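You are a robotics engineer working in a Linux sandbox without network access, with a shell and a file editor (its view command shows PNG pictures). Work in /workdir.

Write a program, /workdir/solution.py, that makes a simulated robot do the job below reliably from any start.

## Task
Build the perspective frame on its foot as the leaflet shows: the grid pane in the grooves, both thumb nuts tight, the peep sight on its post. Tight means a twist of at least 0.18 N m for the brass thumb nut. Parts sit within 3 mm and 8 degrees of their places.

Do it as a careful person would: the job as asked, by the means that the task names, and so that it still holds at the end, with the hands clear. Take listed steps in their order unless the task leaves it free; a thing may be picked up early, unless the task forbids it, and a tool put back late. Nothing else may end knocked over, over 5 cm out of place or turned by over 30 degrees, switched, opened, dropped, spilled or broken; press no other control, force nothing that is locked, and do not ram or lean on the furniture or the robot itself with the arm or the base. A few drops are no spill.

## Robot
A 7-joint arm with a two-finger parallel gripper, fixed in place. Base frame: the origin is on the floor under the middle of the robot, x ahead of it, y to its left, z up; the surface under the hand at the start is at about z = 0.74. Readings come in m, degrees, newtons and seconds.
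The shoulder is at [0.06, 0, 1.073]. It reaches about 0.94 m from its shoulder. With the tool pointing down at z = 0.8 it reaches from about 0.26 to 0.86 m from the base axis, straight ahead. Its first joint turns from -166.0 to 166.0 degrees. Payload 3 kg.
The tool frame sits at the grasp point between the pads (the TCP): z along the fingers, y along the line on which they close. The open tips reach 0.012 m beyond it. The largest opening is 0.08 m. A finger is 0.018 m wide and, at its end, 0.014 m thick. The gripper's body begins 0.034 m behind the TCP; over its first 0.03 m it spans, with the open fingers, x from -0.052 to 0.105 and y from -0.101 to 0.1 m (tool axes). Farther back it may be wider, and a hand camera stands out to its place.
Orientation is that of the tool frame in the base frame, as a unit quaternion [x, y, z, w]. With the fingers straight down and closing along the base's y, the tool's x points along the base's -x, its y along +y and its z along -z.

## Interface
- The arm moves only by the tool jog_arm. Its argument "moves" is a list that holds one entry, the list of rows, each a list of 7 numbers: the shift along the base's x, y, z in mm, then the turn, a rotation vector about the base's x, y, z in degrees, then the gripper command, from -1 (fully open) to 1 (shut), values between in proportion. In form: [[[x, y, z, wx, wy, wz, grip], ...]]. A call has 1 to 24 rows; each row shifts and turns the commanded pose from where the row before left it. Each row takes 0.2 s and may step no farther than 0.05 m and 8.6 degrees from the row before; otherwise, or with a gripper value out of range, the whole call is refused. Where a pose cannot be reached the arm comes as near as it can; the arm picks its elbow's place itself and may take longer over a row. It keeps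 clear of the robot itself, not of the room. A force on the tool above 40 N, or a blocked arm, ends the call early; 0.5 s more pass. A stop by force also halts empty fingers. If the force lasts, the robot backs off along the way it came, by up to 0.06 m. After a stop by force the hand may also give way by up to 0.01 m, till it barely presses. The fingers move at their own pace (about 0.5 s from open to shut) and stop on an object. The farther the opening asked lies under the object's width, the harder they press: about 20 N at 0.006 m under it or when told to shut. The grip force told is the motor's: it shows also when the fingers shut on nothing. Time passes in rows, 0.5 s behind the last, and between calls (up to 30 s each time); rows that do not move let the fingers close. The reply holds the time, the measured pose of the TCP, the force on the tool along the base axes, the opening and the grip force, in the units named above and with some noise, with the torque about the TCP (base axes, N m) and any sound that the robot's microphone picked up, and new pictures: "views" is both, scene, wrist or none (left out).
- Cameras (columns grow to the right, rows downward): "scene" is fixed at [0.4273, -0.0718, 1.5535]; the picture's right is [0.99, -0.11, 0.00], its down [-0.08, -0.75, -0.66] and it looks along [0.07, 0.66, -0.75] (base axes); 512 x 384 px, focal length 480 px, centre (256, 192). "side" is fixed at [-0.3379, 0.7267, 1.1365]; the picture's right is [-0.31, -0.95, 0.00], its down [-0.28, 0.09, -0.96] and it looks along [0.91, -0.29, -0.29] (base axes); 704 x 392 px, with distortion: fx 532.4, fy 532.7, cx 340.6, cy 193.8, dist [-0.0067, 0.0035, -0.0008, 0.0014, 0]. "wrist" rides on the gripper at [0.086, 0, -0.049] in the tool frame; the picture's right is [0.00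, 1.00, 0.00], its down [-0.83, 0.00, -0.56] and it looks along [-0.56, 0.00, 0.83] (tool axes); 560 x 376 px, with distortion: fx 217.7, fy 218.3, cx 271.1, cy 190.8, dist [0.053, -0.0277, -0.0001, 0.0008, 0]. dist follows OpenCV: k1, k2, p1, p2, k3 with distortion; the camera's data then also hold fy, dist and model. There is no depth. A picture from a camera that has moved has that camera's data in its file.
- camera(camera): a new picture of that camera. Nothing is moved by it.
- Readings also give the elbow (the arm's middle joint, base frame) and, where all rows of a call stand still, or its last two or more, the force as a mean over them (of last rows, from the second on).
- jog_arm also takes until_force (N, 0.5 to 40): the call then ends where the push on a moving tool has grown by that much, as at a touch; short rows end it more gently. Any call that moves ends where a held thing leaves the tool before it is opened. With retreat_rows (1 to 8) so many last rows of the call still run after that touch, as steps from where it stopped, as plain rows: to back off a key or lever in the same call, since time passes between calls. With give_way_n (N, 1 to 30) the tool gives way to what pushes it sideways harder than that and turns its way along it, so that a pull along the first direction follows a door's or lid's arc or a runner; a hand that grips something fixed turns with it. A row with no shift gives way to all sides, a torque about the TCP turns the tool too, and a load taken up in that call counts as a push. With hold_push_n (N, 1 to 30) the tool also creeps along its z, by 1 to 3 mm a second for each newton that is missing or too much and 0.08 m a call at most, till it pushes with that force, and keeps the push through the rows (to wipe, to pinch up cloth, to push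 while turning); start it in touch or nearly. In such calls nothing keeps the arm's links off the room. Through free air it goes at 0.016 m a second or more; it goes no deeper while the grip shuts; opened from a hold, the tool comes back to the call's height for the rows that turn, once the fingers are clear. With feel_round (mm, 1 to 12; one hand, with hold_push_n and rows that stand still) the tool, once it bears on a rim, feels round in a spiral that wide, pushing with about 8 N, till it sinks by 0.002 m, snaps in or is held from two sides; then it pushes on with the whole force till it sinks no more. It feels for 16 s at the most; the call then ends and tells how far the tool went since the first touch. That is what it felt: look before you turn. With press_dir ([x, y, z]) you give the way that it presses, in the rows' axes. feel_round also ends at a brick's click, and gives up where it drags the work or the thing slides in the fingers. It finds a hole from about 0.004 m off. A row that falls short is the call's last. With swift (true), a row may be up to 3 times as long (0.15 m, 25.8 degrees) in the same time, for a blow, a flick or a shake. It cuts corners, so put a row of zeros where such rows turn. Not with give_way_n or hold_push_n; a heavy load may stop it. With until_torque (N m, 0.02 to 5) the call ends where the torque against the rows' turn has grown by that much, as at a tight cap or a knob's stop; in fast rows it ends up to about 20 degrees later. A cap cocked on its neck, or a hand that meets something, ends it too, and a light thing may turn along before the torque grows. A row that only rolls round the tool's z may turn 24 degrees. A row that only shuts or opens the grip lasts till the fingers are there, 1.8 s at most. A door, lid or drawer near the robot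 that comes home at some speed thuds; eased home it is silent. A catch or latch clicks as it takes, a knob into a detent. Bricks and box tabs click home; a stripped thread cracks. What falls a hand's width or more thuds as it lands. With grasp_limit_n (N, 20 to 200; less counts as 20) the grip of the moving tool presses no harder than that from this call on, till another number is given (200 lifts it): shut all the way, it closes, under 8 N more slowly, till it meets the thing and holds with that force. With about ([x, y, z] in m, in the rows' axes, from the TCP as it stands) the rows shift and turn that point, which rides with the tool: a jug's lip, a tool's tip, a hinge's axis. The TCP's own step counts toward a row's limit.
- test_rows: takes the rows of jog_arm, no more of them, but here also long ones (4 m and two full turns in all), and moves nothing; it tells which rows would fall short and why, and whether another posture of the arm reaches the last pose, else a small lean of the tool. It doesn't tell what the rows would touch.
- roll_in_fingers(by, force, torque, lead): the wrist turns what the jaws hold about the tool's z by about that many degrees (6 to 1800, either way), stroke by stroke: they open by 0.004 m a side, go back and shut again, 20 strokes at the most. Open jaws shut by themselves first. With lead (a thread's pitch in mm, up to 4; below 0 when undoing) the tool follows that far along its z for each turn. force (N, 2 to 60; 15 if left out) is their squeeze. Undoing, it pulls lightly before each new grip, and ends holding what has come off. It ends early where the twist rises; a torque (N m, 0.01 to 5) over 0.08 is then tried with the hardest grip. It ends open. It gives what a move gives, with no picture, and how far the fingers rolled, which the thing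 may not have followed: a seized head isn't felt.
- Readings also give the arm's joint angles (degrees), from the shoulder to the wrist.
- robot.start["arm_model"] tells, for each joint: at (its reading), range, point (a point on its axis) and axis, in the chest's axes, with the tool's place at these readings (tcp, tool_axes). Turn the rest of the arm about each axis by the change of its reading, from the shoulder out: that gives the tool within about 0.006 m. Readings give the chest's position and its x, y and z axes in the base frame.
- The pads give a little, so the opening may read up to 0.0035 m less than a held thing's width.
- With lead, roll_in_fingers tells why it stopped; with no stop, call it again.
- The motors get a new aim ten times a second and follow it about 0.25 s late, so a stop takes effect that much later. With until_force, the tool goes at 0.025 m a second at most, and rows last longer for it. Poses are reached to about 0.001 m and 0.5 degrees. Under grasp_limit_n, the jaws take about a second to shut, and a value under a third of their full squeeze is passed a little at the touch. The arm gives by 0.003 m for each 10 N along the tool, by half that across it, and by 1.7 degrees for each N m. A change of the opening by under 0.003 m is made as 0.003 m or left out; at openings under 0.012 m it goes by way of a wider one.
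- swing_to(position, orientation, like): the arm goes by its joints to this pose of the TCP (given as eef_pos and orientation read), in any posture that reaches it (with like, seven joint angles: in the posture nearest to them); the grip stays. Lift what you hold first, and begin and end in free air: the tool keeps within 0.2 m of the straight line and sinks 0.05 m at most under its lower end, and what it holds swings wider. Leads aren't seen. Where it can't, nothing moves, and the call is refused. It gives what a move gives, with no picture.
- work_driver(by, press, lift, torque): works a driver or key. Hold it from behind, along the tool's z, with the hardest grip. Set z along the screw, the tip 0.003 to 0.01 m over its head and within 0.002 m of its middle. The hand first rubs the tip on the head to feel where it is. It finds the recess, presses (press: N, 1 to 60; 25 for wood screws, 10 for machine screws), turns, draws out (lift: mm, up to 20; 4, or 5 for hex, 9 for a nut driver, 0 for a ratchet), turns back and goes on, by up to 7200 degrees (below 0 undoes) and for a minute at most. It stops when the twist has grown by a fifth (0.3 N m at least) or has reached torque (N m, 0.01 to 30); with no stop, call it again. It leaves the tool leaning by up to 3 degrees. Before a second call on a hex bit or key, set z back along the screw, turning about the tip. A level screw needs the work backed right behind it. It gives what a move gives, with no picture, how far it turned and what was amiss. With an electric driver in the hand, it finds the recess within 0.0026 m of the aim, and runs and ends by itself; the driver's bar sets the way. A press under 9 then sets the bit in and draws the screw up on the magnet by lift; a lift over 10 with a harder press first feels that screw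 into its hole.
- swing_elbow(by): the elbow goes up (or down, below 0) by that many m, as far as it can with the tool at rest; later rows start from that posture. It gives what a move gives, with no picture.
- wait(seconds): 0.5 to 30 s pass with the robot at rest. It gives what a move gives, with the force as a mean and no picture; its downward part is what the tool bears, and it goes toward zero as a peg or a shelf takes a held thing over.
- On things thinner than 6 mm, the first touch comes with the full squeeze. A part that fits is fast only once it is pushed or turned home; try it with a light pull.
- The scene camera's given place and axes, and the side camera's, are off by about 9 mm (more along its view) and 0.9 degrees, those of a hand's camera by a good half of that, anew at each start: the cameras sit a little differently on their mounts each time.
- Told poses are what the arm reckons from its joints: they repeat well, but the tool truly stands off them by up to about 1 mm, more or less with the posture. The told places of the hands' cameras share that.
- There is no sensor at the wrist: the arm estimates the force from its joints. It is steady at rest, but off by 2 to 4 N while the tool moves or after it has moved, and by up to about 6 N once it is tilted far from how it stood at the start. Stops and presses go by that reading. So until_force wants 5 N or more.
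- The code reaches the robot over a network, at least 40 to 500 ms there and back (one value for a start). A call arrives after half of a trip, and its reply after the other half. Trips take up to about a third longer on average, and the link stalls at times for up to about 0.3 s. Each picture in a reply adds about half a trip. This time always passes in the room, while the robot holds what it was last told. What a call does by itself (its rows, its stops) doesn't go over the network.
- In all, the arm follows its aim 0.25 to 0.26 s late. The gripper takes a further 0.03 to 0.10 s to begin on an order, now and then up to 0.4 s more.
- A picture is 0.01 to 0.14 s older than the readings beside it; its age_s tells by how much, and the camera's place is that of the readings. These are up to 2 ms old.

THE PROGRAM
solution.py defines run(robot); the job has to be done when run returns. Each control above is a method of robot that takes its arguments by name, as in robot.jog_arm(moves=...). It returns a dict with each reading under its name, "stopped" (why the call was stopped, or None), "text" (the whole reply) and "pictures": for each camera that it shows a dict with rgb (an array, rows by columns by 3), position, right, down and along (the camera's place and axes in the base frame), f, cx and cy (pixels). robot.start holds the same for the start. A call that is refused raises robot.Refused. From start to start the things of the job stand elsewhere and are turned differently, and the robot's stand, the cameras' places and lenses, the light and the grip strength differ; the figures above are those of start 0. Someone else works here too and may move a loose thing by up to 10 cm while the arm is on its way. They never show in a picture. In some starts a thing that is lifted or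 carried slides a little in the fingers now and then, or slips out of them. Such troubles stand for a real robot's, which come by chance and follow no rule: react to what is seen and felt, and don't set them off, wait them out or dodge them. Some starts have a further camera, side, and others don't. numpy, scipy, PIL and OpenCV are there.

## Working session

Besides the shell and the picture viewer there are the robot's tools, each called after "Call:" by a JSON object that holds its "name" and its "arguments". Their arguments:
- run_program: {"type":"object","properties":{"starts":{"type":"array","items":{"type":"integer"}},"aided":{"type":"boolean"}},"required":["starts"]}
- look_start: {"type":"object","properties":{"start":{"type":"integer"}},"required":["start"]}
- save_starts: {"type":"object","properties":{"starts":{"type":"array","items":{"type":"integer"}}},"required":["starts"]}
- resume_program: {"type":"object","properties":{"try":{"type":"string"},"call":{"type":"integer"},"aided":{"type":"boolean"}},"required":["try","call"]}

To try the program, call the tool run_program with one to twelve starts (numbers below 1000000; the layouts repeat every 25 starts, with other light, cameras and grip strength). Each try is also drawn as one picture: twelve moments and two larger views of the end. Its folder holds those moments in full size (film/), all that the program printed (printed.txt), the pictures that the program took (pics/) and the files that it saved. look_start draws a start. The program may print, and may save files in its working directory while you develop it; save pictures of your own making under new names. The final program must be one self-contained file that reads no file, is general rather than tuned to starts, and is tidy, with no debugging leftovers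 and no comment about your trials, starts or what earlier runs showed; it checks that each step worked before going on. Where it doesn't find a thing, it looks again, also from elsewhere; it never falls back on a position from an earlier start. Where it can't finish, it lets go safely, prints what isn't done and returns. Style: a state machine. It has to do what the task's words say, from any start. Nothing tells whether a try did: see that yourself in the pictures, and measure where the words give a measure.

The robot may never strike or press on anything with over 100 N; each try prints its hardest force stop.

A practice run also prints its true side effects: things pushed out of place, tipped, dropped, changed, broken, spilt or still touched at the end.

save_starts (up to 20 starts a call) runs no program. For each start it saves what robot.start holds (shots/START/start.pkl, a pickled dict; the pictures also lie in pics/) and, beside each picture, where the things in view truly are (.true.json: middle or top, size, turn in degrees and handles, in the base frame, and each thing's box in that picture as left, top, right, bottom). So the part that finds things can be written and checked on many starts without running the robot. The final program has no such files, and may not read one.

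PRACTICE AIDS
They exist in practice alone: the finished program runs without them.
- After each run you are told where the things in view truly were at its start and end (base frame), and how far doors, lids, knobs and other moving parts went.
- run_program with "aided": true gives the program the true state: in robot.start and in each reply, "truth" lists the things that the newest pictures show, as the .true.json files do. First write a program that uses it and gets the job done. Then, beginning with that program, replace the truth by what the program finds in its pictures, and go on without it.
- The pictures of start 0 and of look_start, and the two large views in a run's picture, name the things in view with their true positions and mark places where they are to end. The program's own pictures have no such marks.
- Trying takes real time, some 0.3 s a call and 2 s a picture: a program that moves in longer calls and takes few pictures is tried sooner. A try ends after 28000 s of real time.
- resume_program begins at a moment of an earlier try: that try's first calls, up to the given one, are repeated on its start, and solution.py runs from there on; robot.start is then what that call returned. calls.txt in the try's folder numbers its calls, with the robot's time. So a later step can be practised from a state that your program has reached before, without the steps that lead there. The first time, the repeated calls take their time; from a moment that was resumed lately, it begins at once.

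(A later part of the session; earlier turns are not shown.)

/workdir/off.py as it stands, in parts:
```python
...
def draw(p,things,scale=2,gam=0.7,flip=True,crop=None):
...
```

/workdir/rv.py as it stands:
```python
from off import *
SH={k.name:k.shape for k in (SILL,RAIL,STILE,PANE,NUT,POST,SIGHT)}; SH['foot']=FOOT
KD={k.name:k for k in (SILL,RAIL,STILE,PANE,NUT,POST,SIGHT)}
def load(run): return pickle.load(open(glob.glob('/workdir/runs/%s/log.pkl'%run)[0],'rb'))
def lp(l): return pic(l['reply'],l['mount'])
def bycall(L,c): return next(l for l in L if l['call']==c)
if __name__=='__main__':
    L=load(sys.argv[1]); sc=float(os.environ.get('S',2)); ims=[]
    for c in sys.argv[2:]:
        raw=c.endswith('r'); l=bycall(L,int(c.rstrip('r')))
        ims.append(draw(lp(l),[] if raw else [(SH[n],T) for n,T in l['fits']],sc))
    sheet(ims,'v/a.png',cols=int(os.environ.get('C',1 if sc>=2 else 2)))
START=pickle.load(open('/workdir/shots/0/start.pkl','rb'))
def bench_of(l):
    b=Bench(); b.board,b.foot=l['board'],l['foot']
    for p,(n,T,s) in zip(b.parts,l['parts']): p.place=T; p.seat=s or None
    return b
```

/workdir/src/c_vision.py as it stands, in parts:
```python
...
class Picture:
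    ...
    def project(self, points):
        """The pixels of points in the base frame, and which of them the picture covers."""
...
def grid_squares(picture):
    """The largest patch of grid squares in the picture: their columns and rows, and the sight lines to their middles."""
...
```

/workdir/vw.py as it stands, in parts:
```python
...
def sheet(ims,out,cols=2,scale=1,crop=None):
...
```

Call:
{"name": "run_program", "arguments": {"starts": [426,427,428,430,431,432,433,434,436,440,443,448], "aided": true}}

```text
start 426: the program ran to its end; ended at 178 s after 71 calls; force stops 0; side effects: pf pane is still touched; picture: runs/036_start426/film.png
truly, at the start (base frame, m): lipped sill middle [0.378, 0.691, 0.761], turned -148.0 degrees; head rail middle [0.162, 0.715, 0.746], turned -135.0 degrees; grooved stile middle [0.249, 0.734, 0.807], turned -45.0 degrees; grooved stile middle [0.32, 0.804, 0.807], turned -45.0 degrees; grid pane middle [0.732, 0.449, 0.81], turned -45.0 degrees; sight post middle [0.64, 0.414, 0.791], turned -45.0 degrees; peep sight middle [0.747, 0.333, 0.774], turned -68.0 degrees; brass thumb nut middle [0.595, 0.323, 0.759], turned 22.0 degrees; brass thumb nut middle [0.664, 0.227, 0.753], turned -24.0 degrees
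truly, at the end (base frame, m): lipped sill middle [0.378, 0.691, 0.761], turned -148.0 degrees; head rail middle [0.162, 0.715, 0.746], turned -135.0 degrees; grooved stile middle [0.249, 0.734, 0.807], turned -45.0 degrees; grooved stile middle [0.32, 0.804, 0.807], turned -45.0 degrees; grid pane middle [0.542, 0.597, 0.968], turned -45.0 degrees; sight post middle [0.64, 0.414, 0.791], turned -45.0 degrees; peep sight middle [0.747, 0.333, 0.774], turned -68.0 degrees; brass thumb nut middle [0.595, 0.323, 0.759], turned 22.0 degrees; brass thumb nut middle [0.664, 0.227, 0.753], turned -24.0 degrees; frame foot middle [0.499, 0.555, 0.835], turned -45.0 degrees; frame parts board middle [0.499, 0.555, 0.757], turned -45.0 degrees; perspective frame leaflet middle [0.675, 0.76, 0.873], turned -45.0 degrees

start 427: the program ran to its end; ended at 208 s after 86 calls; force stops 0; side effects: pf pane is still touched; picture: runs/036_start427/film.png
truly, at the start (base frame, m): lipped sill middle [0.378, 0.675, 0.761], turned 45.0 degrees; head rail middle [0.262, 0.556, 0.754], turned 141.0 degrees; grooved stile middle [0.249, 0.734, 0.807], turned -45.0 degrees; grooved stile middle [0.32, 0.804, 0.807], turned -45.0 degrees; grid pane middle [0.732, 0.449, 0.81], turned -45.0 degrees; sight post middle [0.64, 0.414, 0.791], turned -45.0 degrees; peep sight middle [0.549, 0.243, 0.746], turned -67.0 degrees; brass thumb nut middle [0.537, 0.341, 0.759], turned -127.0 degrees; brass thumb nut middle [0.721, 0.4, 0.759], turned -120.0 degrees
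truly, at the end (base frame, m): lipped sill middle [0.378, 0.675, 0.761], turned 45.0 degrees; head rail middle [0.261, 0.554, 0.753], turned 139.0 degrees; grooved stile middle [0.249, 0.734, 0.807], turned -45.0 degrees; grooved stile middle [0.32, 0.804, 0.807], turned -45.0 degrees; grid pane middle [0.541, 0.598, 0.968], turned 135.0 degrees; sight post middle [0.64, 0.414, 0.791], turned -45.0 degrees; peep sight middle [0.549, 0.243, 0.746], turned -67.0 degrees; brass thumb nut middle [0.537, 0.341, 0.759], turned -127.0 degrees; brass thumb nut middle [0.721, 0.4, 0.759], turned -120.0 degrees; frame foot middle [0.499, 0.555, 0.835], turned -45.0 degrees; frame parts board middle [0.499, 0.555, 0.757], turned -45.0 degrees; perspective frame leaflet middle [0.719, 0.72, 0.873], turned -46.0 degrees

start 428: the program ran to its end; ended at 499 s after 188 calls; force stops 0; side effects: none; picture: runs/036_start428/film.png
truly, at the start (base frame, m): lipped sill middle [0.449, 0.605, 0.761], turned 45.0 degrees; head rail middle [0.403, 0.651, 0.758], turned 45.0 degrees; grooved stile middle [0.32, 0.663, 0.807], turned -45.0 degrees; grooved stile middle [0.391, 0.734, 0.807], turned -45.0 degrees; grid pane middle [0.803, 0.378, 0.81], turned -45.0 degrees; sight post middle [0.711, 0.343, 0.791], turned -45.0 degrees; peep sight middle [0.551, 0.303, 0.774], turned -32.0 degrees; brass thumb nut middle [0.746, 0.167, 0.75], turned -168.0 degrees; brass thumb nut middle [0.635, 0.305, 0.759], turned -47.0 degrees
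truly, at the end (base frame, m): lipped sill middle [0.449, 0.605, 0.761], turned 45.0 degrees; head rail middle [0.403, 0.651, 0.758], turned 45.0 degrees; grooved stile middle [0.32, 0.663, 0.807], turned -45.0 degrees; grooved stile middle [0.391, 0.734, 0.807], turned -45.0 degrees; grid pane middle [0.761, 0.332, 0.791], turned -53.0 degrees; sight post middle [0.708, 0.341, 0.792], turned -45.0 degrees; peep sight middle [0.551, 0.303, 0.774], turned -32.0 degrees; brass thumb nut middle [0.746, 0.167, 0.75], turned -168.0 degrees; brass thumb nut middle [0.635, 0.305, 0.759], turned -47.0 degrees; frame foot middle [0.569, 0.484, 0.835], turned -45.0 degrees; frame parts board middle [0.569, 0.484, 0.757], turned -45.0 degrees
Stopped because the grid pane is nowhere to be seen. Not done: the grid pane.

start 430: the program ran to its end; ended at 393 s after 147 calls; force stops 0; side effects: pf pane is still touched; picture: runs/036_start430/film.png
truly, at the start (base frame, m): lipped sill middle [0.378, 0.675, 0.761], turned 45.0 degrees; head rail middle [0.253, 0.562, 0.749], turned 135.0 degrees; grooved stile middle [0.249, 0.734, 0.807], turned -45.0 degrees; grooved stile middle [0.32, 0.804, 0.807], turned -45.0 degrees; grid pane middle [0.732, 0.449, 0.81], turned -45.0 degrees; sight post middle [0.64, 0.414, 0.791], turned -45.0 degrees; peep sight middle [0.605, 0.288, 0.774], turned -112.0 degrees; brass thumb nut middle [0.483, 0.368, 0.759], turned 37.0 degrees; brass thumb nut middle [0.667, 0.231, 0.753], turned -77.0 degrees
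truly, at the end (base frame, m): lipped sill middle [0.379, 0.676, 0.761], turned 45.0 degrees; head rail middle [0.253, 0.562, 0.749], turned 135.0 degrees; grooved stile middle [0.25, 0.734, 0.807], turned -45.0 degrees; grooved stile middle [0.321, 0.805, 0.807], turned -45.0 degrees; grid pane middle [0.541, 0.598, 0.968], turned 135.0 degrees; sight post middle [0.642, 0.415, 0.791], turned -45.0 degrees; peep sight middle [0.606, 0.289, 0.774], turned -112.0 degrees; brass thumb nut middle [0.484, 0.369, 0.759], turned 37.0 degrees; brass thumb nut middle [0.667, 0.231, 0.753], turned -77.0 degrees; frame foot middle [0.5, 0.557, 0.835], turned -45.0 degrees; frame parts board middle [0.5, 0.556, 0.757], turned -45.0 degrees; perspective frame leaflet middle [0.686, 0.742, 0.873], turned -45.0 degrees

start 431: the program ran to its end; ended at 1533 s after 855 calls; force stops 0; side effects: none; picture: runs/036_start431/film.png
truly, at the start (base frame, m): lipped sill middle [0.449, 0.605, 0.761], turned 45.0 degrees; head rail middle [0.403, 0.651, 0.758], turned 45.0 degrees; grooved stile middle [0.32, 0.663, 0.807], turned -45.0 degrees; grooved stile middle [0.391, 0.734, 0.807], turned -45.0 degrees; grid pane middle [0.803, 0.378, 0.81], turned -45.0 degrees; sight post middle [0.711, 0.343, 0.791], turned -45.0 degrees; peep sight middle [0.738, 0.192, 0.774], turned -85.0 degrees; brass thumb nut middle [0.763, 0.235, 0.759], turned -175.0 degrees; brass thumb nut middle [0.55, 0.318, 0.759], turned -22.0 degrees; frame foot middle [0.569, 0.484, 0.835], turned -45.0 degrees; frame parts board middle [0.569, 0.484, 0.757], turned -45.0 degrees
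truly, at the end (base frame, m): lipped sill middle [0.449, 0.605, 0.761], turned 45.0 degrees; head rail middle [0.403, 0.651, 0.758], turned 45.0 degrees; grooved stile middle [0.32, 0.663, 0.807], turned -45.0 degrees; grooved stile middle [0.391, 0.734, 0.807], turned -45.0 degrees; grid pane middle [0.595, 0.509, 0.778], turned 135.0 degrees; sight post middle [0.711, 0.343, 0.791], turned -45.0 degrees; peep sight middle [0.738, 0.192, 0.774], turned -85.0 degrees; brass thumb nut middle [0.763, 0.235, 0.759], turned -175.0 degrees; brass thumb nut middle [0.55, 0.318, 0.759], turned -22.0 degrees; frame foot middle [0.569, 0.484, 0.835], turned -45.0 degrees; frame parts board middle [0.569, 0.484, 0.757], turned -45.0 degrees; perspective frame leaflet middle [0.749, 0.684, 0.873], turned -45.0 degrees
Stopped because the grid pane slipped out of the fingers. Not done: the grid pane.

start 432: the program ran to its end; ended at 208 s after 87 calls; force stops 0; side effects: pf pane is still touched; picture: runs/036_start432/film.png
truly, at the start (base frame, m): lipped sill middle [0.343, 0.711, 0.761], turned 45.0 degrees; head rail middle [0.31, 0.785, 0.758], turned 57.0 degrees; grooved stile middle [0.214, 0.769, 0.807], turned -45.0 degrees; grooved stile middle [0.285, 0.84, 0.807], turned -45.0 degrees; grid pane middle [0.696, 0.484, 0.81], turned -45.0 degrees; sight post middle [0.605, 0.449, 0.791], turned -45.0 degrees; peep sight middle [0.544, 0.323, 0.774], turned -84.0 degrees; brass thumb nut middle [0.611, 0.287, 0.759], turned -66.0 degrees; brass thumb nut middle [0.475, 0.338, 0.753], turned -50.0 degrees
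truly, at the end (base frame, m): lipped sill middle [0.343, 0.711, 0.761], turned 45.0 degrees; head rail middle [0.31, 0.785, 0.758], turned 57.0 degrees; grooved stile middle [0.214, 0.769, 0.807], turned -45.0 degrees; grooved stile middle [0.285, 0.84, 0.807], turned -45.0 degrees; grid pane middle [0.505, 0.633, 0.968], turned 135.0 degrees; sight post middle [0.605, 0.449, 0.791], turned -45.0 degrees; peep sight middle [0.544, 0.323, 0.774], turned -84.0 degrees; brass thumb nut middle [0.611, 0.287, 0.759], turned -66.0 degrees; brass thumb nut middle [0.475, 0.338, 0.753], turned -50.0 degrees; frame foot middle [0.463, 0.59, 0.835], turned -45.0 degrees; frame parts board middle [0.463, 0.59, 0.757], turned -45.0 degrees; perspective frame leaflet middle [0.654, 0.789, 0.873], turned -45.0 degrees

start 433: the program ran to its end; ended at 388 s after 144 calls; force stops 0; side effects: pf pane is still touched; picture: runs/036_start433/film.png
truly, at the start (base frame, m): lipped sill middle [0.449, 0.605, 0.761], turned 45.0 degrees; head rail middle [0.508, 0.77, 0.758], turned 43.0 degrees; grooved stile middle [0.32, 0.663, 0.807], turned -45.0 degrees; grooved stile middle [0.391, 0.734, 0.807], turned -45.0 degrees; grid pane middle [0.803, 0.378, 0.81], turned -45.0 degrees; sight post middle [0.711, 0.343, 0.791], turned -45.0 degrees; peep sight middle [0.618, 0.293, 0.774], turned 45.0 degrees; brass thumb nut middle [0.512, 0.344, 0.759], turned -41.0 degrees; brass thumb nut middle [0.629, 0.217, 0.759], turned 80.0 degrees; frame foot middle [0.569, 0.484, 0.835], turned -45.0 degrees; frame parts board middle [0.569, 0.484, 0.757], turned -45.0 degrees
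truly, at the end (base frame, m): lipped sill middle [0.45, 0.606, 0.761], turned 45.0 degrees; head rail middle [0.51, 0.772, 0.758], turned 43.0 degrees; grooved stile middle [0.322, 0.665, 0.807], turned -45.0 degrees; grooved stile middle [0.393, 0.736, 0.807], turned -45.0 degrees; grid pane middle [0.612, 0.527, 0.967], turned -45.0 degrees; sight post middle [0.711, 0.344, 0.791], turned -45.0 degrees; peep sight middle [0.619, 0.294, 0.774], turned 45.0 degrees; brass thumb nut middle [0.513, 0.345, 0.759], turned -41.0 degrees; brass thumb nut middle [0.629, 0.218, 0.759], turned 80.0 degrees; frame foot middle [0.571, 0.486, 0.835], turned -45.0 degrees; frame parts board middle [0.571, 0.486, 0.757], turned -45.0 degrees; perspective frame leaflet middle [0.756, 0.672, 0.873], turned -45.0 degrees

start 434: the program ran to its end; ended at 183 s after 70 calls; force stops 0; side effects: pf pane is still touched; picture: runs/036_start434/film.png
truly, at the start (base frame, m): lipped sill middle [0.343, 0.711, 0.761], turned 45.0 degrees; head rail middle [0.337, 0.816, 0.758], turned -136.0 degrees; grooved stile middle [0.214, 0.769, 0.807], turned -45.0 degrees; grooved stile middle [0.285, 0.84, 0.807], turned -45.0 degrees; grid pane middle [0.696, 0.484, 0.81], turned -45.0 degrees; sight post middle [0.605, 0.449, 0.791], turned -45.0 degrees; peep sight middle [0.548, 0.305, 0.774], turned -54.0 degrees; brass thumb nut middle [0.414, 0.407, 0.752], turned 124.0 degrees; brass thumb nut middle [0.652, 0.426, 0.759], turned 91.0 degrees
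truly, at the end (base frame, m): lipped sill middle [0.343, 0.711, 0.761], turned 45.0 degrees; head rail middle [0.337, 0.816, 0.758], turned -136.0 degrees; grooved stile middle [0.214, 0.769, 0.807], turned -45.0 degrees; grooved stile middle [0.285, 0.84, 0.807], turned -45.0 degrees; grid pane middle [0.504, 0.633, 0.968], turned 135.0 degrees; sight post middle [0.605, 0.449, 0.791], turned -45.0 degrees; peep sight middle [0.548, 0.305, 0.774], turned -54.0 degrees; brass thumb nut middle [0.414, 0.407, 0.752], turned 123.0 degrees; brass thumb nut middle [0.652, 0.426, 0.759], turned 91.0 degrees; frame foot middle [0.463, 0.59, 0.835], turned -45.0 degrees; frame parts board middle [0.463, 0.59, 0.757], turned -45.0 degrees; perspective frame leaflet middle [0.663, 0.77, 0.873], turned -46.0 degrees

start 436: the program ran to its end; ended at 164 s after 71 calls; force stops 0; side effects: pf pane is still touched; picture: runs/036_start436/film.png
truly, at the start (base frame, m): lipped sill middle [0.378, 0.675, 0.761], turned 45.0 degrees; head rail middle [0.242, 0.573, 0.754], turned 145.0 degrees; grooved stile middle [0.249, 0.734, 0.807], turned -45.0 degrees; grooved stile middle [0.32, 0.804, 0.807], turned -45.0 degrees; grid pane middle [0.732, 0.449, 0.81], turned -45.0 degrees; sight post middle [0.64, 0.414, 0.791], turned -45.0 degrees; peep sight middle [0.672, 0.378, 0.774], turned -145.0 degrees; brass thumb nut middle [0.538, 0.309, 0.759], turned 175.0 degrees; brass thumb nut middle [0.445, 0.376, 0.752], turned 160.0 degrees
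truly, at the end (base frame, m): lipped sill middle [0.378, 0.675, 0.761], turned 45.0 degrees; head rail middle [0.242, 0.573, 0.754], turned 145.0 degrees; grooved stile middle [0.249, 0.734, 0.807], turned -45.0 degrees; grooved stile middle [0.32, 0.804, 0.807], turned -45.0 degrees; grid pane middle [0.541, 0.597, 0.968], turned -45.0 degrees; sight post middle [0.64, 0.414, 0.791], turned -45.0 degrees; peep sight middle [0.672, 0.378, 0.774], turned -145.0 degrees; brass thumb nut middle [0.538, 0.309, 0.759], turned 175.0 degrees; brass thumb nut middle [0.445, 0.376, 0.752], turned 160.0 degrees; frame foot middle [0.499, 0.555, 0.835], turned -45.0 degrees; frame parts board middle [0.499, 0.555, 0.757], turned -45.0 degrees; perspective frame leaflet middle [0.686, 0.742, 0.873], turned -45.0 degrees

start 440: the program ran to its end; ended at 198 s after 85 calls; force stops 0; side effects: pf pane is still touched; picture: runs/036_start440/film.png
truly, at the start (base frame, m): lipped sill middle [0.409, 0.588, 0.761], turned -158.0 degrees; head rail middle [0.413, 0.785, 0.758], turned -42.0 degrees; grooved stile middle [0.32, 0.663, 0.807], turned -45.0 degrees; grooved stile middle [0.391, 0.734, 0.807], turned -45.0 degrees; grid pane middle [0.803, 0.378, 0.81], turned -45.0 degrees; sight post middle [0.711, 0.343, 0.791], turned -45.0 degrees; peep sight middle [0.552, 0.316, 0.774], turned -36.0 degrees; brass thumb nut middle [0.717, 0.267, 0.759], turned 96.0 degrees; brass thumb nut middle [0.762, 0.352, 0.759], turned 91.0 degrees
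truly, at the end (base frame, m): lipped sill middle [0.409, 0.588, 0.761], turned -158.0 degrees; head rail middle [0.413, 0.785, 0.758], turned -42.0 degrees; grooved stile middle [0.32, 0.663, 0.807], turned -45.0 degrees; grooved stile middle [0.391, 0.734, 0.807], turned -45.0 degrees; grid pane middle [0.611, 0.527, 0.967], turned -45.0 degrees; sight post middle [0.711, 0.343, 0.791], turned -45.0 degrees; peep sight middle [0.552, 0.316, 0.774], turned -36.0 degrees; brass thumb nut middle [0.717, 0.267, 0.759], turned 96.0 degrees; brass thumb nut middle [0.762, 0.352, 0.759], turned 91.0 degrees; frame foot middle [0.57, 0.485, 0.835], turned -45.0 degrees; frame parts board middle [0.569, 0.484, 0.757], turned -45.0 degrees; perspective frame leaflet middle [0.757, 0.681, 0.873], turned -45.0 degrees

start 443: the program ran to its end; ended at 224 s after 88 calls; force stops 0; side effects: pf pane is still touched; picture: runs/036_start443/film.png
truly, at the start (base frame, m): lipped sill middle [0.343, 0.711, 0.761], turned 45.0 degrees; head rail middle [0.297, 0.757, 0.758], turned 45.0 degrees; grooved stile middle [0.214, 0.769, 0.807], turned -45.0 degrees; grooved stile middle [0.285, 0.84, 0.807], turned -45.0 degrees; grid pane middle [0.696, 0.484, 0.81], turned -45.0 degrees; sight post middle [0.605, 0.449, 0.791], turned -45.0 degrees; peep sight middle [0.67, 0.445, 0.774], turned -75.0 degrees; brass thumb nut middle [0.531, 0.305, 0.759], turned 176.0 degrees; brass thumb nut middle [0.682, 0.342, 0.759], turned 176.0 degrees; frame foot middle [0.463, 0.59, 0.835], turned -45.0 degrees
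truly, at the end (base frame, m): lipped sill middle [0.343, 0.711, 0.761], turned 45.0 degrees; head rail middle [0.297, 0.757, 0.758], turned 45.0 degrees; grooved stile middle [0.214, 0.769, 0.807], turned -45.0 degrees; grooved stile middle [0.285, 0.84, 0.807], turned -45.0 degrees; grid pane middle [0.505, 0.633, 0.968], turned 135.0 degrees; sight post middle [0.605, 0.449, 0.791], turned -45.0 degrees; peep sight middle [0.67, 0.445, 0.774], turned -75.0 degrees; brass thumb nut middle [0.531, 0.305, 0.759], turned 176.0 degrees; brass thumb nut middle [0.682, 0.342, 0.759], turned 176.0 degrees; frame foot middle [0.464, 0.591, 0.835], turned -45.0 degrees; frame parts board middle [0.463, 0.591, 0.757], turned -45.0 degrees; perspective frame leaflet middle [0.65, 0.778, 0.873], turned -45.0 degrees

start 448: the program ran to its end; ended at 259 s after 90 calls; force stops 0; side effects: pf pane is still touched; picture: runs/036_start448/film.png
truly, at the start (base frame, m): lipped sill middle [0.449, 0.605, 0.761], turned 45.0 degrees; head rail middle [0.403, 0.651, 0.758], turned 45.0 degrees; grooved stile middle [0.32, 0.663, 0.807], turned -45.0 degrees; grooved stile middle [0.391, 0.734, 0.807], turned -45.0 degrees; grid pane middle [0.803, 0.378, 0.81], turned -45.0 degrees; sight post middle [0.711, 0.343, 0.791], turned -45.0 degrees; peep sight middle [0.607, 0.301, 0.774], turned -15.0 degrees; brass thumb nut middle [0.831, 0.411, 0.759], turned 80.0 degrees; brass thumb nut middle [0.803, 0.284, 0.759], turned 176.0 degrees
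truly, at the end (base frame, m): lipped sill middle [0.449, 0.605, 0.761], turned 45.0 degrees; head rail middle [0.403, 0.651, 0.758], turned 45.0 degrees; grooved stile middle [0.32, 0.663, 0.807], turned -45.0 degrees; grooved stile middle [0.391, 0.734, 0.807], turned -45.0 degrees; grid pane middle [0.611, 0.527, 0.968], turned 135.0 degrees; sight post middle [0.711, 0.343, 0.791], turned -45.0 degrees; peep sight middle [0.607, 0.301, 0.774], turned -15.0 degrees; brass thumb nut middle [0.831, 0.411, 0.759], turned 80.0 degrees; brass thumb nut middle [0.804, 0.285, 0.759], turned 176.0 degrees; frame foot middle [0.57, 0.485, 0.835], turned -45.0 degrees; frame parts board middle [0.57, 0.485, 0.757], turned -45.0 degrees; perspective frame leaflet middle [0.756, 0.672, 0.873], turned -45.0 degrees
```

```bash
cd /workdir; for r in runs/036_*; do echo "$r $(grep '^==' $r/debug.txt | tail -1)"; grep -A2000 DROPPED $r/debug.txt | grep -E "DROPPED|truth grid|pinching|dragging|opening|SETBACK|READY|along|standing" | cut -c1-130 | head -${N:-14}; done
```

```text
runs/036_start426 == slot the grid pane call 70 real 506
DROPPED at (240.1,89.9,163.4) z[-0. -0.  1.] x-0
SETBACK the grid pane slipped out of the fingers 
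  opening 3.6
      truth grid pane [  0.5  60.4 228.4] yaw 0 tilt 0
READY (0.0,59.8,227.9) z[ 0. -0.  1.] x-180
runs/036_start427 == slot the grid pane call 85 real 543
DROPPED at (5.3,-41.8,156.6) z[-0.   -0.12  0.99] x1
SETBACK the grid pane slipped out of the fingers 
      truth grid pane [   5.9 -101.3   36.2] yaw -4 tilt 112
  pinching (-34.3,-51.0,61.0) z[-0.06 -0.47 -0.88] x176 rise 53 hold [ 44.  -0. 110.] 0.0 0.022
  opening 10.2
      truth grid pane [   5.9 -126.7   64.2] yaw -3 tilt 151
  standing (-0.0,-128.0,12.0) z[0. 0. 1.] x-0 (44.0,-128.0,122.0) z[-0.  0. -1.] x-0
   .75 t193 [  44.1 -127.6  123.5] F [-2.7  1.4  1.8] T [-0.11 -0.4   0.1 ] op 3.4 36 q [ 47  22   2 122  -2  36 -84] stopped in r
      truth grid pane [  -0.4 -128.9   66.2] yaw -180 tilt 180
  along 0.20
      truth grid pane [  0.2  59.9 228.3] yaw -180 tilt 180
READY (0.5,59.6,228.0) z[ 0. -0.  1.] x0
runs/036_start428 == review the grid pane call 169 real 889
DROPPED at (199.8,84.2,246.4) z[ 0.   -0.07  1.  ] x1
SETBACK the grid pane slipped out of the fingers 
      truth grid pane [231.8  55.3  31.3] yaw -11 tilt 92
  pinching (244.3,3.5,38.1) z[ 0.08  0.44 -0.89] x169 rise 97 hold [-22.   0. 113.] 0.0 0.034
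  opening 15.8
      truth grid pane [240.2  87.8  80.3] yaw -11 tilt 28
  standing (-0.0,-128.0,12.0) z[0. 0. 1.] x-0 (-22.0,-128.0,125.0) z[-0.  0. -1.] x-0
SETBACK the grid pane slipped out of the fingers 
      truth grid pane [243.8  27.7  51.3] yaw -8 tilt 45
SETBACK the grid pane is nowhere to be seen 
SETBACK the grid pane is nowhere to be seen 
SETBACK the grid pane is nowhere to be seen 
SETBACK the grid pane is nowhere to be seen 
SETBACK the grid pane is nowhere to be seen 
runs/036_start430 == slot the grid pane call 146 real 673
DROPPED at (32.1,18.5,164.8) z[-0.01 -0.12  0.99] x-2
SETBACK the grid pane slipped out of the fingers 
      truth grid pane [ 30.2 -37.1  38.6] yaw -2 tilt 90
  pinching (50.1,-87.2,48.7) z[ 0.36  0.38 -0.85] x-11 rise 95 hold [ 22.     0.   115.35] 19.999999999999993 0.042
  opening 9.9
      truth grid pane [ 28.8 -30.   38.6] yaw -1 tilt 90
SETBACK the fingers missed the grid pane 
  dragging (28.9,-30.0,53.1) z[-0.  0. -1.] x-135 (48.9,-30.0,53.1) z[-0.  0. -1.] x-135
   .109 t298 [ 28.9 -29.6  52.9] F [ 1.8 -1.7  3. ] T [ 0.3  -0.02  0.2 ] op 20.3 0 q [50 44  0 96  0 40 50] stopped in row 7: the
      truth grid pane [ 45.8 -28.6  38.6] yaw -1 tilt 90
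  pinching (117.7,-69.7,47.3) z[-0.36  0.51 -0.78] x-105 rise 143 hold [-85.39  -0.    94.  ] 59.99999999999999 0.048
  opening 23.4
      truth grid pane [ -4.4 -27.9 111.6] yaw -1 tilt 90
  standing (0.0,-128.0,12.0) z[ 0. -0.  1.] x0 (-85.4,-128.0,106.0) z[ 0.87  0.   -0.5 ] x-0
runs/036_start431 == regrip the grid pane call 838 real 2677
DROPPED at (200.5,84.2,247.1) z[ 0.   -0.06  1.  ] x1
SETBACK the grid pane slipped out of the fingers 
      truth grid pane [240.7  44.5  55.8] yaw 0 tilt 62
  pinching (239.8,7.0,78.1) z[-0.    0.37 -0.93] x0 rise 46 hold [ -0.  -0. 101.] 0.0 0.037
  opening 15.2
      truth grid pane [240.   72.   79.8] yaw 0 tilt 21
  standing (0.0,-35.0,36.7) z[-0.  0.  1.] x0 (0.0,-35.0,137.7) z[-0.  0. -1.] x-0
   .73 t177 [  0.3 -34.3 139.3] F [ 0.2 -0.2  3.4] T [ 0.13 -0.01 -0.08] op 3.6 33 q [ 43  34   0 100   0  46 -92] stopped in row 
      truth grid pane [  0.3 -34.8  90.8] yaw 0 tilt 0
  along 0.40
      truth grid pane [  0.3  60.  227.9] yaw 0 tilt 0
  standing (0.0,-35.0,36.8) z[-0.  0.  1.] x0 (7.8,-34.8,136.0) z[-0.  0. -1.] x-0
   .87 t202 [  7.6 -34.4 135.9] F [ 1.1 -2.1  1.9] T [ 0.16  0.09 -0.08] op 3.6 33 q [ 42  34   1 100  -1  46 -92] stopped in row 
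  along -0.20
runs/036_start432 == slot the grid pane call 86 real 528
DROPPED at (-12.6,-41.4,156.3) z[-0.   -0.12  0.99] x-1
SETBACK the grid pane slipped out of the fingers 
      truth grid pane [  -9.9 -102.1   35.3] yaw -178 tilt 113
  pinching (-11.8,-55.7,60.8) z[ 0.03 -0.46 -0.89] x2 rise 53 hold [  0.   0. 110.] 0.0 0.025
  opening 10.8
      truth grid pane [ -11.3 -129.    63.3] yaw -178 tilt 152
  standing (-0.0,-128.0,12.0) z[0. 0. 1.] x0 (-0.0,-128.0,122.0) z[-0. -0. -1.] x-0
   .76 t192 [  -0.8 -127.9  123.5] F [-1.8 -0.9  0.5] T [-0.11 -0.13 -0.05] op 3.6 23 q [ 59  24  -1 119   0  37 -77] stopped in r
      truth grid pane [  -1.4 -129.    66.3] yaw -180 tilt 180
  along -1.00
      truth grid pane [ -0.8  59.7 228.4] yaw -180 tilt 180
READY (-0.4,59.5,227.8) z[ 0. -0.  1.] x0
runs/036_start433 == slot the grid pane call 143 real 672
DROPPED at (1.4,18.4,156.9) z[ 0.01 -0.12  0.99] x6
SETBACK the grid pane slipped out of the fingers 
      truth grid pane [  2.  -32.3  38. ] yaw 5 tilt 90
  pinching (-59.4,-86.9,48.1) z[ 0.3   0.43 -0.85] x-4 rise 95 hold [-66.     0.   115.35] 19.999999999999993 0.042
  opening 16.8
      truth grid pane [  2.7 -27.4  38. ] yaw 3 tilt 90
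SETBACK the fingers missed the grid pane 
  dragging (2.4,-27.1,52.4) z[ 0.  0. -1.] x-135 (-11.7,-41.2,52.4) z[ 0.  0. -1.] x-135
   .106 t304 [  2.6 -26.5  52.3] F [-0.3  1.1  2.2] T [-0.14  0.01  0.29] op 20.4 0 q [43 44  0 96 -1 40 44] stopped in row 7: the
      truth grid pane [-10.  -38.7  38. ] yaw 4 tilt 90
  pinching (-6.6,-84.2,46.3) z[ 0.31  0.42 -0.85] x-5 rise 94 hold [  0.     0.   112.35] 19.999999999999993 0.048
  opening 23.2
      truth grid pane [-12.1  -5.5  87. ] yaw 4 tilt 27
  standing (-0.0,-35.0,36.5) z[-0.  0.  1.] x-0 (-0.0,-35.0,148.8) z[ 0.34 -0.   -0.94] x-0
runs/036_start434 == slot the grid pane call 69 real 484
DROPPED at (240.2,89.4,167.3) z[0. 0. 1.] x1
SETBACK the grid pane slipped out of the fingers 
      truth grid pane [241.7  91.3  70.6] yaw 0 tilt 2
  opening 4.0
      truth grid pane [  0.5  58.5 228.6] yaw -180 tilt 0
READY (-0.3,58.7,227.6) z[0. 0. 1.] x0
runs/036_start436 == slot the grid pane call 70 real 504
DROPPED at (240.2,89.3,165.2) z[-0. -0.  1.] x-0
SETBACK the grid pane slipped out of the fingers 
  opening 3.7
      truth grid pane [  1.2  59.9 228.3] yaw 0 tilt 0
READY (0.1,59.2,228.0) z[0.01 0.   1.  ] x-0
runs/036_start440 == slot the grid pane call 84 real 496
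DROPPED at (-30.0,8.5,165.1) z[-0.02 -0.12  0.99] x-10
SETBACK the grid pane slipped out of the fingers 
      truth grid pane [-35.8 -39.6  38.1] yaw -10 tilt 90
  pinching (-1.1,-91.3,44.4) z[ 0.43  0.47 -0.77] x-22 rise 83 hold [ 44.     0.   108.35] 19.999999999999993 0.039
  opening 22.1
      truth grid pane [-31.5 -14.1  81.1] yaw -10 tilt 36
  standing (0.0,-35.0,36.6) z[0. 0. 1.] x-0 (44.0,-35.0,145.0) z[ 0.34 -0.   -0.94] x-0
   .75 t183 [ 44.2 -34.6 147.4] F [-1.1  2.1  1.3] T [-0.22 -0.39 -0.11] op 3.5 28 q [ 43  34   1  98 -27  50 -73] stopped in row 
      truth grid pane [  1.  -35.4  90.1] yaw 0 tilt 0
  along 0.50
      truth grid pane [  0.3  58.7 227.1] yaw 0 tilt 0
READY (-0.1,59.2,228.1) z[-0. -0.  1.] x-0
runs/036_start443 == slot the grid pane call 87 real 535
DROPPED at (31.9,7.6,156.3) z[ 0.01 -0.12  0.99] x3
SETBACK the grid pane slipped out of the fingers 
      truth grid pane [ 32.7 -42.9  39.2] yaw 1 tilt 90
  pinching (-33.9,-89.7,44.5) z[ 0.34  0.54 -0.77] x169 rise 83 hold [ 66.    -0.   108.35] 19.999999999999993 0.039
  opening 21.8
      truth grid pane [ 32.7 -18.8  83.2] yaw 1 tilt 36
  standing (0.0,-128.0,12.0) z[ 0. -0.  1.] x0 (66.0,-128.0,120.4) z[-0.34  0.   -0.94] x-0
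   .77 t206 [  66.6 -127.5  122.5] F [ 0.4 -1.6  0.3] T [ 0.08 -0.09 -0.06] op 3.6 29 q [  44   24    4  121   30   39 -112] stopp
      truth grid pane [   1.6 -127.7   67.1] yaw -180 tilt 0
  along 1.10
      truth grid pane [  0.3  60.3 229.2] yaw -180 tilt 0
READY (-0.1,59.4,228.0) z[0. 0. 1.] x-0
runs/036_start448 == slot the grid pane call 89 real 605
DROPPED at (-5.1,8.5,164.6) z[-0.02 -0.12  0.99] x-6
SETBACK the grid pane slipped out of the fingers 
      truth grid pane [-20.5 -35.2  38.5] yaw -6 tilt 90
  pinching (40.4,-92.1,46.0) z[-0.29  0.57 -0.77] x-174 rise 85 hold [-66.    -0.   112.35] 19.999999999999975 0.038
  opening 15.3
      truth grid pane [-17.6  -9.8  81.5] yaw -5 tilt 36
  standing (-0.0,-128.0,12.0) z[-0.  0.  1.] x0 (-66.0,-128.0,124.4) z[ 0.34  0.   -0.94] x-0
   .79 t238 [ -66.5 -128.1  127. ] F [ 0.9 -0.6 -0.8] T [ 0.07  0.14 -0.01] op 3.2 44 q [105  38 -52 119  14  42 -88] stopped in r
      truth grid pane [  -0.6 -128.6   66.5] yaw -180 tilt 0
  along -0.30
      truth grid pane [ -0.7  59.5 228.5] yaw -180 tilt 0
READY (-0.2,59.4,228.0) z[-0. -0.  1.] x-0
```

```bash
cd /workdir && grep -A400 DROPPED runs/036_start431/debug.txt | grep -E "^==|scene|hold|foot|along|SETBACK|truth grid" | cut -c1-150 | sed -n 5,50p; echo; grep -h "scene steady" runs/036_*/debug.txt | sort | uniq -c | sort -k4 | awk 'NR%6==0' | cut -c1-120 | head -30; grep SETBACK runs/036_start431/debug.txt
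```

```text
== choose the grid pane call 52 real 493
== find the grid pane call 52 real 493
== choose the grid pane call 58 real 510
== pick the grid pane call 58 real 510
== pinch the grid pane call 58 real 510
  pinching (239.8,7.0,78.1) z[-0.    0.37 -0.93] x0 rise 46 hold [ -0.  -0. 101.] 0.0 0.037
      truth grid pane [240.   72.   79.8] yaw 0 tilt 21
== regrip the grid pane call 68 real 535
   .73 t177 [  0.3 -34.3 139.3] F [ 0.2 -0.2  3.4] T [ 0.13 -0.01 -0.08] op 3.6 33 q [ 43  34   0 100   0  46 -92] stopped in row 7: the force on the 
      truth grid pane [  0.3 -34.8  90.8] yaw 0 tilt 0
  along 0.40
== carry the grid pane call 78 real 563
      truth grid pane [  0.3  60.  227.9] yaw 0 tilt 0
  hold 0.36 [-0.08 0.20 -0.07 | -0.28 0.00 -0.10] slid 0.36 [-0.08 0.20 -0.07 | -0.28 0.00 -0.10] 
  foot 0.90 147 [0.16 0.08 0.09 | 0.01 0.00 -0.01]
  scene steady 0.36 best 0.52 n214 [2.02 -0.08 -4.71 | 0.00 -1.55 -0.51]
== regrip the grid pane call 82 real 577
   .87 t202 [  7.6 -34.4 135.9] F [ 1.1 -2.1  1.9] T [ 0.16  0.09 -0.08] op 3.6 33 q [ 42  34   1 100  -1  46 -92] stopped in row 8: the force on the 
  along -0.20
== carry the grid pane call 92 real 604
  hold 0.36 [-0.06 0.22 -0.05 | -0.27 0.00 -0.11] slid 0.36 [-0.06 0.22 -0.05 | -0.27 0.00 -0.11] 
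  foot 0.90 147 [-0.03 0.01 0.14 | -0.01 0.00 -0.00]
  scene steady 0.37 best 0.64 n212 [2.13 -0.09 -5.46 | -0.24 -1.44 -0.51]
== regrip the grid pane call 96 real 622
   .101 t225 [  8.6 -34.8 135.6] F [0.8 0.1 4.9] T [ 0.15 -0.04 -0.03] op 3.6 33 q [ 42  34   1 100  -1  46 -92] stopped in row 7: the force on the to
  along 0.60
== carry the grid pane call 106 real 646
  hold 0.35 [0.02 0.20 0.01 | -0.25 0.00 -0.04] slid 0.35 [0.02 0.20 0.01 | -0.25 0.00 -0.04] 
  foot 0.88 147 [-0.03 -0.01 0.05 | 0.01 -0.00 0.02]
  scene steady 0.36 best 0.65 n211 [2.13 -0.09 -5.61 | -0.36 -1.21 -0.53]
== regrip the grid pane call 110 real 662
   .115 t249 [  8.3 -34.1 135.6] F [-0.9 -1.5  4.1] T [ 0.12 -0.29 -0.06] op 3.6 33 q [ 42  34   1 100   0  46 -92] stopped in row 8: the force on the
  along 0.40
== carry the grid pane call 120 real 687
  hold 0.36 [-0.07 0.22 -0.03 | -0.28 -0.00 -0.11] slid 0.36 [-0.07 0.22 -0.03 | -0.28 -0.00 -0.11] 
  foot 0.88 146 [0.03 0.05 -0.11 | 0.01 -0.01 -0.02]
  scene steady 0.36 best 0.60 n209 [2.25 -0.09 -5.48 | -0.23 -1.37 -0.52]
== regrip the grid pane call 124 real 703
   .129 t273 [  7.  -34.4 135.9] F [-2.5  1.5  3.1] T [ 0.03 -0.18  0.06] op 3.6 33 q [ 42  34   1 100  -1  46 -92] stopped in row 8: the force on the
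  along -0.10
== carry the grid pane call 134 real 727
  hold 0.35 [-0.09 0.20 -0.06 | -0.26 -0.00 -0.04] slid 0.35 [-0.09 0.20 -0.06 | -0.26 -0.00 -0.04] 
  foot 0.90 147 [-0.01 -0.03 0.15 | -0.01 -0.00 -0.01]
  scene steady 0.35 best 0.64 n211 [2.18 -0.08 -5.58 | -0.32 -1.23 -0.53]
== regrip the grid pane call 138 real 739
   .143 t298 [  8.2 -34.8 135.8] F [-1.8 -0.4  4.3] T [ 0.19 -0.32 -0.08] op 3.6 33 q [ 42  34   1 100  -1  46 -92] stopped in row 8: the force on the

      1   scene steady 0.35 best 0.62 n209 [2.57 -0.10 -5.44 | -0.26 -1.18 -0.55]
      1   scene steady 0.36 best 0.55 n211 [2.32 -0.09 -4.87 | -0.07 -1.47 -0.55]
      1   scene steady 0.36 best 0.61 n211 [2.21 -0.09 -5.43 | -0.19 -1.38 -0.48]
      1   scene steady 0.36 best 0.63 n209 [2.57 -0.10 -5.40 | -0.23 -1.18 -0.50]
      1   scene steady 0.36 best 0.64 n211 [2.12 -0.09 -5.47 | -0.27 -1.19 -0.50]
      1   scene steady 0.36 best 0.65 n211 [2.33 -0.09 -5.65 | -0.34 -1.30 -0.52]
      1   scene steady 0.36 best 0.66 n211 [2.38 -0.09 -5.58 | -0.35 -1.25 -0.50]
      1   scene steady 0.37 best 0.62 n211 [2.24 -0.10 -5.35 | -0.23 -1.24 -0.48]
      1   scene steady 0.37 best 0.67 n211 [2.38 -0.09 -5.54 | -0.36 -1.22 -0.45]
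      1   scene steady 0.72 best 0.73 n34 [0.24 0.04 -1.07 | -0.39 -1.48 0.01]
SETBACK the grid pane slipped out of the fingers 
```

```bash
cd /workdir && grep -A70 "pinching" runs/036_start428/debug.txt | cut -c1-190 | head -60; grep -h "scene steady" runs/03[0-4]_*/debug.txt | cut -c1-100
```

```text
  pinching (244.3,3.5,38.1) z[ 0.08  0.44 -0.89] x169 rise 97 hold [-22.   0. 113.] 0.0 0.034
   .59 t143 [220.9  32.3 128.1] F [-0.2  0.4  0.5] T [-0.08  0.04 -0.06] op 33.7 0 q [  25   47    3   83   -6   35 -169]  
   .60 t150 [240.1 -16.1 198.3] F [ 1.7  0.6 -1.7] T [-0.02  0.19  0.18] op 33.7 0 q [ 26  31  -2 104  16  20  68]  
   .61 t151 [241.7 -16.1  78.5] F [ 0.8  0.6 -0.2] T [-0.11  0.11  0.1 ] op 33.7 0 q [ 23  45   2 101  19   9  63]  
   .62 t152 [240.8 -16.3  78.3] F [ 0.9  0.5 -0.5] T [-0.08  0.12  0.06] op 33.7 0 q [ 23  45   2 101  18   9  63]  
  refit 0.77 [-0.19 -0.49 -0.36 | 0.01 -0.09 -0.39]
   .63 t153 [242.4  -6.9  61.2] F [ 1.7  0.  -0.4] T [0.02 0.23 0.21] op 33.7 0 q [24 48  2 97 18  9 63]  
   .64 t154 [244.4   3.6  38.6] F [0.5 0.5 0.2] T [-0.03  0.28  0.1 ] op 33.7 0 q [24 53  2 93 18  9 64]  
   .65 t160 [244.4   4.6  42.4] F [ 1.3 -0.1  4.6] T [0.57 0.13 0.03] op 15.8 37 q [23 52  3 94 18  7 63]  
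  opening 15.8
   .66 t165 [255.3  55.4 134.7] F [ 0.8  1.1 -2.3] T [-0.07  0.16  0.1 ] op 3.0 37 q [26 50 -1 82 13 23 70]  
   .67 t166 [255.3  55.4 135. ] F [ 0.9  1.2 -2.3] T [-0.08  0.16  0.1 ] op 3.0 37 q [26 50 -1 82 13 23 70]  
      truth grid pane [240.2  87.8  80.3] yaw -11 tilt 28
   .68 t167 [255.3  55.4 134.9] F [ 0.9  1.2 -2.2] T [-0.08  0.16  0.09] op 3.0 37 q [26 50 -1 82 13 23 70]  
   .69 t170 [255.8  54.9 179.8] F [ 1.4 -0.8 -1.3] T [-0.03  0.24  0.13] op 3.0 37 q [27 45 -2 82 13 27 71]  
== regrip the grid pane call 69 real 528
  standing (-0.0,-128.0,12.0) z[0. 0. 1.] x-0 (-22.0,-128.0,125.0) z[-0.  0. -1.] x-0
   .70 t171 [255.   54.9 359.9] F [ 0.6  0.3 -2.4] T [-0.01  0.06  0.08] op 3.0 37 q [28 34 -5 74 10 46 75]  
   .71 t173 [231.6  49.2 354.2] F [ 0.5  0.8 -1. ] T [-0.11  0.1   0.04] op 0.0 29 q [25 33  0 76 12 49 62] the held thing left the tool; the commanded pose is now the measured one ['heard: 
   .72 t174 [231.8  49.1 354.1] F [ 0.7  0.7 -0.9] T [-0.11  0.12  0.05] op 0.0 28 q [25 33  0 76 12 49 62]  
SETBACK the grid pane slipped out of the fingers 
== recover the grid pane call 72 real 533
   .73 t176 [231.3  49.  384.5] F [ 0.2 -0.8 -1. ] T [ 0.02  0.05 -0.03] op 0.0 29 q [25 32  0 72 12 53 63]  
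== review the grid pane call 73 real 534
   .74 t178 [-109.1  -69.6  299.5] F [ 0.5  0.5 -0.3] T [-0.06  0.11  0.05] op 0.0 29 q [ 53  17   0 100   0  63  88]  
   .75 t180 [-110.6  -70.1  299.7] F [0.4 0.6 0.2] T [ 0.02  0.18 -0.01] op 79.9 0 q [ 54  17   0 100   0  63  88]  
   .76 t181 [-110.4  -70.1  299.8] F [0.4 0.6 0.1] T [ 0.01  0.18 -0.01] op 79.9 0 q [ 54  17   0 100   0  63  88]  
      truth grid pane [243.8  27.7  51.3] yaw -8 tilt 45
      truth sight post [200.   -3.4  52.3] yaw 0 tilt 7
   .77 t184 [-250.2 -110.1  300. ] F [ 0.8 -0.3  0.7] T [ 0.05  0.23 -0.02] op 79.9 0 q [64 24  2 88  4 79 19]  
   .78 t185 [-250.1 -109.9  299.7] F [ 1.  -0.4  0.7] T [ 0.06  0.24 -0.02] op 79.9 0 q [64 24  2 88  4 79 20]  
   .79 t188 [-129.7  -40.1  299.6] F [-0.1 -0.4 -0. ] T [ 0.04  0.11 -0.1 ] op 79.9 0 q [ 55  23   0  91   0  66 -76]  
   .80 t189 [-129.9  -40.2  299.7] F [-0.2 -0.5  0.1] T [ 0.05  0.11 -0.1 ] op 79.9 0 q [ 55  23   0  91   0  66 -75]  
   .81 t191 [  0.2 -69.9 290. ] F [0.3 0.  0.1] T [-0.    0.17  0.1 ] op 79.9 0 q [  44   10    1  116  -16   40 -134]  
   .82 t192 [  0.  -69.8 290. ] F [0.3 0.  0.1] T [0.01 0.17 0.11] op 79.9 0 q [  44   11    1  116  -16   40 -134]  
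   .83 t194 [ 70.2 -40.2 290.2] F [-0.3 -0.1 -0. ] T [-0.09  0.12  0.02] op 79.9 0 q [ 40  22   0  94 -13  63 -88]  
   .84 t194 [ 70.1 -40.2 290.2] F [-0.4 -0.2  0.3] T [-0.11  0.11  0.02] op 79.9 0 q [ 40  22   0  95 -13  63 -88]  
   .85 t197 [279.3 -99.5 290.1] F [-0.  -0.   0.3] T [-0.08  0.21  0.06] op 79.9 0 q [  19   24    0   92    0   64 -101]  
   .86 t198 [ 280.  -100.1  290.2] F [ 0.  -0.3  0.2] T [-0.02  0.09  0.1 ] op 79.9 0 q [  19   24    0   92    0   64 -101]  
   .87 t201 [ 230.4 -120.5  290.2] F [0.4 0.4 0. ] T [0.01 0.16 0.09] op 79.9 0 q [ 24  26  -1  87  -5  82 -20]  
   .88 t202 [ 229.8 -120.   289.9] F [0.4 0.6 0.3] T [0.01 0.22 0.05] op 79.9 0 q [ 24  26  -1  87  -5  82 -20]  
   .89 t204 [  -0.5 -130.1  290.3] F [ 1.1  0.1 -0.1] T [-0.03  0.16  0.12] op 79.9 0 q [ 34   0   9 131   1  31  -3]  
   .90 t205 [  -0.1 -130.1  290. ] F [ 1.3 -0.4 -0.1] T [0.06 0.19 0.12] op 79.9 0 q [ 34   0   9 131   1  31  -3]  
   .91 t208 [130.3 -89.5 290.3] F [ 0.3 -0.   0.4] T [-0.05  0.05  0.01] op 79.9 0 q [ 32  16   0 103   0  61  66]  
   .92 t208 [130.3 -89.7 290.2] F [ 0.3 -0.   0.4] T [-0.05  0.05  0.01] op 79.9 0 q [ 32  16   0 103   0  61  66]  
  guess sill ('0.85 0.85', '(-169.9,-0.4,22.2) z[-0.02 -0.    1.  ] x90')
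  guess head rail ('0.93 0.93', '(-235.0,-0.6,19.5) z[-0.01 -0.   -1.  ] x-90')
  guess stile ('0.86 0.86', '(-303.2,-50.3,67.7) z[-0. -0.  1.] x-0')
  guess stile ('0.83 0.83', '(-302.9,49.7,67.6) z[ 0. -0.  1.] x-0')
  guess post ('0.39 0.39', '(200.1,-2.1,51.5) z[-0.01 -0.    1.  ] x0')
  guess thumb nut ('0.89 0.89', '(349.3,-99.1,10.2) z[ 0.53 -0.01  0.85] x36')
  guess thumb nut ('0.86 0.86', '(172.9,-80.8,20.0) z[-0.05  0.03  1.  ] x68')
  guess peep sight ('0.80 0.80', '(114.9,-141.0,34.8) z[ 0. -0.  1.] x-167')
  guess grid pane ('0.18 0.12', '(-0.4,59.8,202.5) z[0.01 0.   1.  ] x0')
  search grid pane None
  guess grid pane ('0.18 0.12', '(-0.4,59.8,202.5) z[0.01 0.   1.  ] x0')
  search post None
  guess post ('0.37 0.37', '(200.2,-1.0,51.3) z[-0.01  0.02  1.  ] x1')
SETBACK the grid pane is nowhere to be seen 
== recover the grid pane call 92 real 580
  scene steady 0.60 best 0.60 n130 [0.26 0.06 -1.03 | 0.15 0.21 -0.09]
  scene steady 0.77 best 0.78 n131 [0.04 -0.01 0.52 | -0.11 0.74 -0.04]
  scene steady 0.68 best 0.67 n113 [2.13 0.11 0.19 | -0.09 0.14 0.10]
  scene steady 0.76 best 0.76 n137 [0.08 -0.07 -1.64 | 0.13 0.54 -0.07]
  scene steady 0.77 best 0.80 n135 [-1.47 -0.07 -1.58 | 0.34 0.51 -0.07]
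  scene steady 0.85 best 0.87 n223 [-0.18 0.03 -1.47 | -0.16 1.07 -0.01]
  scene steady 0.83 best 0.85 n189 [-0.53 -0.06 -2.59 | 0.29 -0.07 -0.01]
  scene steady 0.66 best 0.65 n115 [-0.53 0.02 0.49 | 0.21 0.67 -0.01]
  scene steady 0.15 best 0.16 n122 [-0.87 -0.01 -0.11 | 0.04 -6.85 -0.00]
  scene steady 0.72 best 0.74 n210 [1.68 0.09 -0.62 | -0.27 -0.47 0.14]
  scene steady 0.84 best 0.84 n175 [1.09 -0.06 0.04 | -0.26 0.16 0.03]
  scene steady 0.74 best 0.75 n69 [-0.05 -0.03 -0.73 | 0.26 0.57 0.09]
  scene steady 0.75 best 0.76 n117 [1.06 -0.04 0.76 | 0.14 -0.43 -0.00]
  scene steady 0.73 best 0.75 n56 [-1.60 0.04 -0.53 | 0.05 0.95 -0.02]
  scene steady 0.79 best 0.79 n152 [0.67 0.07 -1.22 | -0.18 0.29 -0.04]
  scene steady 0.65 best 0.68 n37 [0.13 0.00 -0.09 | 0.22 1.45 -0.01]
  scene steady 0.66 best 0.66 n79 [0.34 -0.03 -0.67 | 0.09 -0.91 0.01]
  scene steady 0.64 best 0.66 n76 [-0.45 0.03 0.50 | -0.44 -0.93 -0.03]
  scene steady 0.80 best 0.80 n136 [0.31 -0.01 -0.42 | 0.32 -0.14 -0.06]
  scene steady 0.65 best 0.68 n89 [-2.30 -0.14 -1.37 | 0.22 -0.60 -0.02]
  scene steady 0.70 best 0.72 n61 [-1.58 -0.10 -2.02 | 0.15 0.63 0.03]
  scene steady 0.79 best 0.79 n144 [-1.88 -0.06 -1.32 | 0.08 0.99 0.10]
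  scene steady 0.92 best 0.92 n230 [0.40 -0.04 -0.50 | 0.03 -0.22 -0.06]
  scene steady 0.88 best 0.88 n254 [0.91 -0.06 0.06 | -0.50 -0.57 -0.09]
  scene steady 0.83 best 0.83 n186 [-0.47 -0.02 -0.64 | 0.17 -0.01 0.02]
  scene steady 0.76 best 0.76 n143 [-0.60 -0.10 -2.04 | 0.15 0.25 -0.05]
  scene steady 0.86 best 0.86 n153 [0.52 0.04 -1.25 | -0.27 -0.01 0.08]
  scene steady 0.81 best 0.80 n177 [0.79 -0.06 -0.57 | 0.04 0.07 0.04]
```

```bash
cd /workdir && cat > t39.py <<'E'
from rv import *
L=[l for l in load('036_start428') if l['call']>73]
c=[np.array(t['centre']) for l in L for t in l['reply'].get('truth',[]) if 'pane' in t['name']][-1]
print([len(grid_squares(lp(l))[0]) for l in L])
best=sorted(L[:27],key=lambda l:np.linalg.norm(lp(l).project(c)[0]-lp(l).centre))[:6]
ims=[]
for l in best:
    p=lp(l); ims.append(draw(p,[],3,crop=(c,66)))
for l in best:
    p=lp(l); s=cv2.morphologyEx(np.log(p.tone.mean(2) + 8), cv2.MORPH_BLACKHAT, np.ones((5, 5)))
    p.rgb=np.uint8(np.dstack([s>0.2,s>0.12,s>0.07])*255); ims.append(draw(p,[],3,crop=(c,66)))
sheet(ims[:3]+ims[6:9]+ims[3:6]+ims[9:],'v/a.png',cols=3)
E
python t39.py; grep -h "^scene" runs/036*/debug.txt | tr '\n' ' '
```

```text
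[2, 0, 0, 1, 6, 3, 0, 1, 1, 9, 3, 0, 0, 3, 1, 0, 2, 1, 2, 3, 2, 6, 3, 3, 0, 2, 4, 2, 1, 1, 0, 2, 3, 0, 1, 0, 2, 1, 1, 1, 6, 2, 0, 1, 1, 3, 2, 0, 1, 5, 2, 0, 1, 1]
scene 0.91 scene 0.87 scene 0.87 scene 0.89 scene 0.31 scene 0.91 scene 0.90 scene 0.91 scene 0.88 scene 0.85 scene 0.90 scene 0.90 
```

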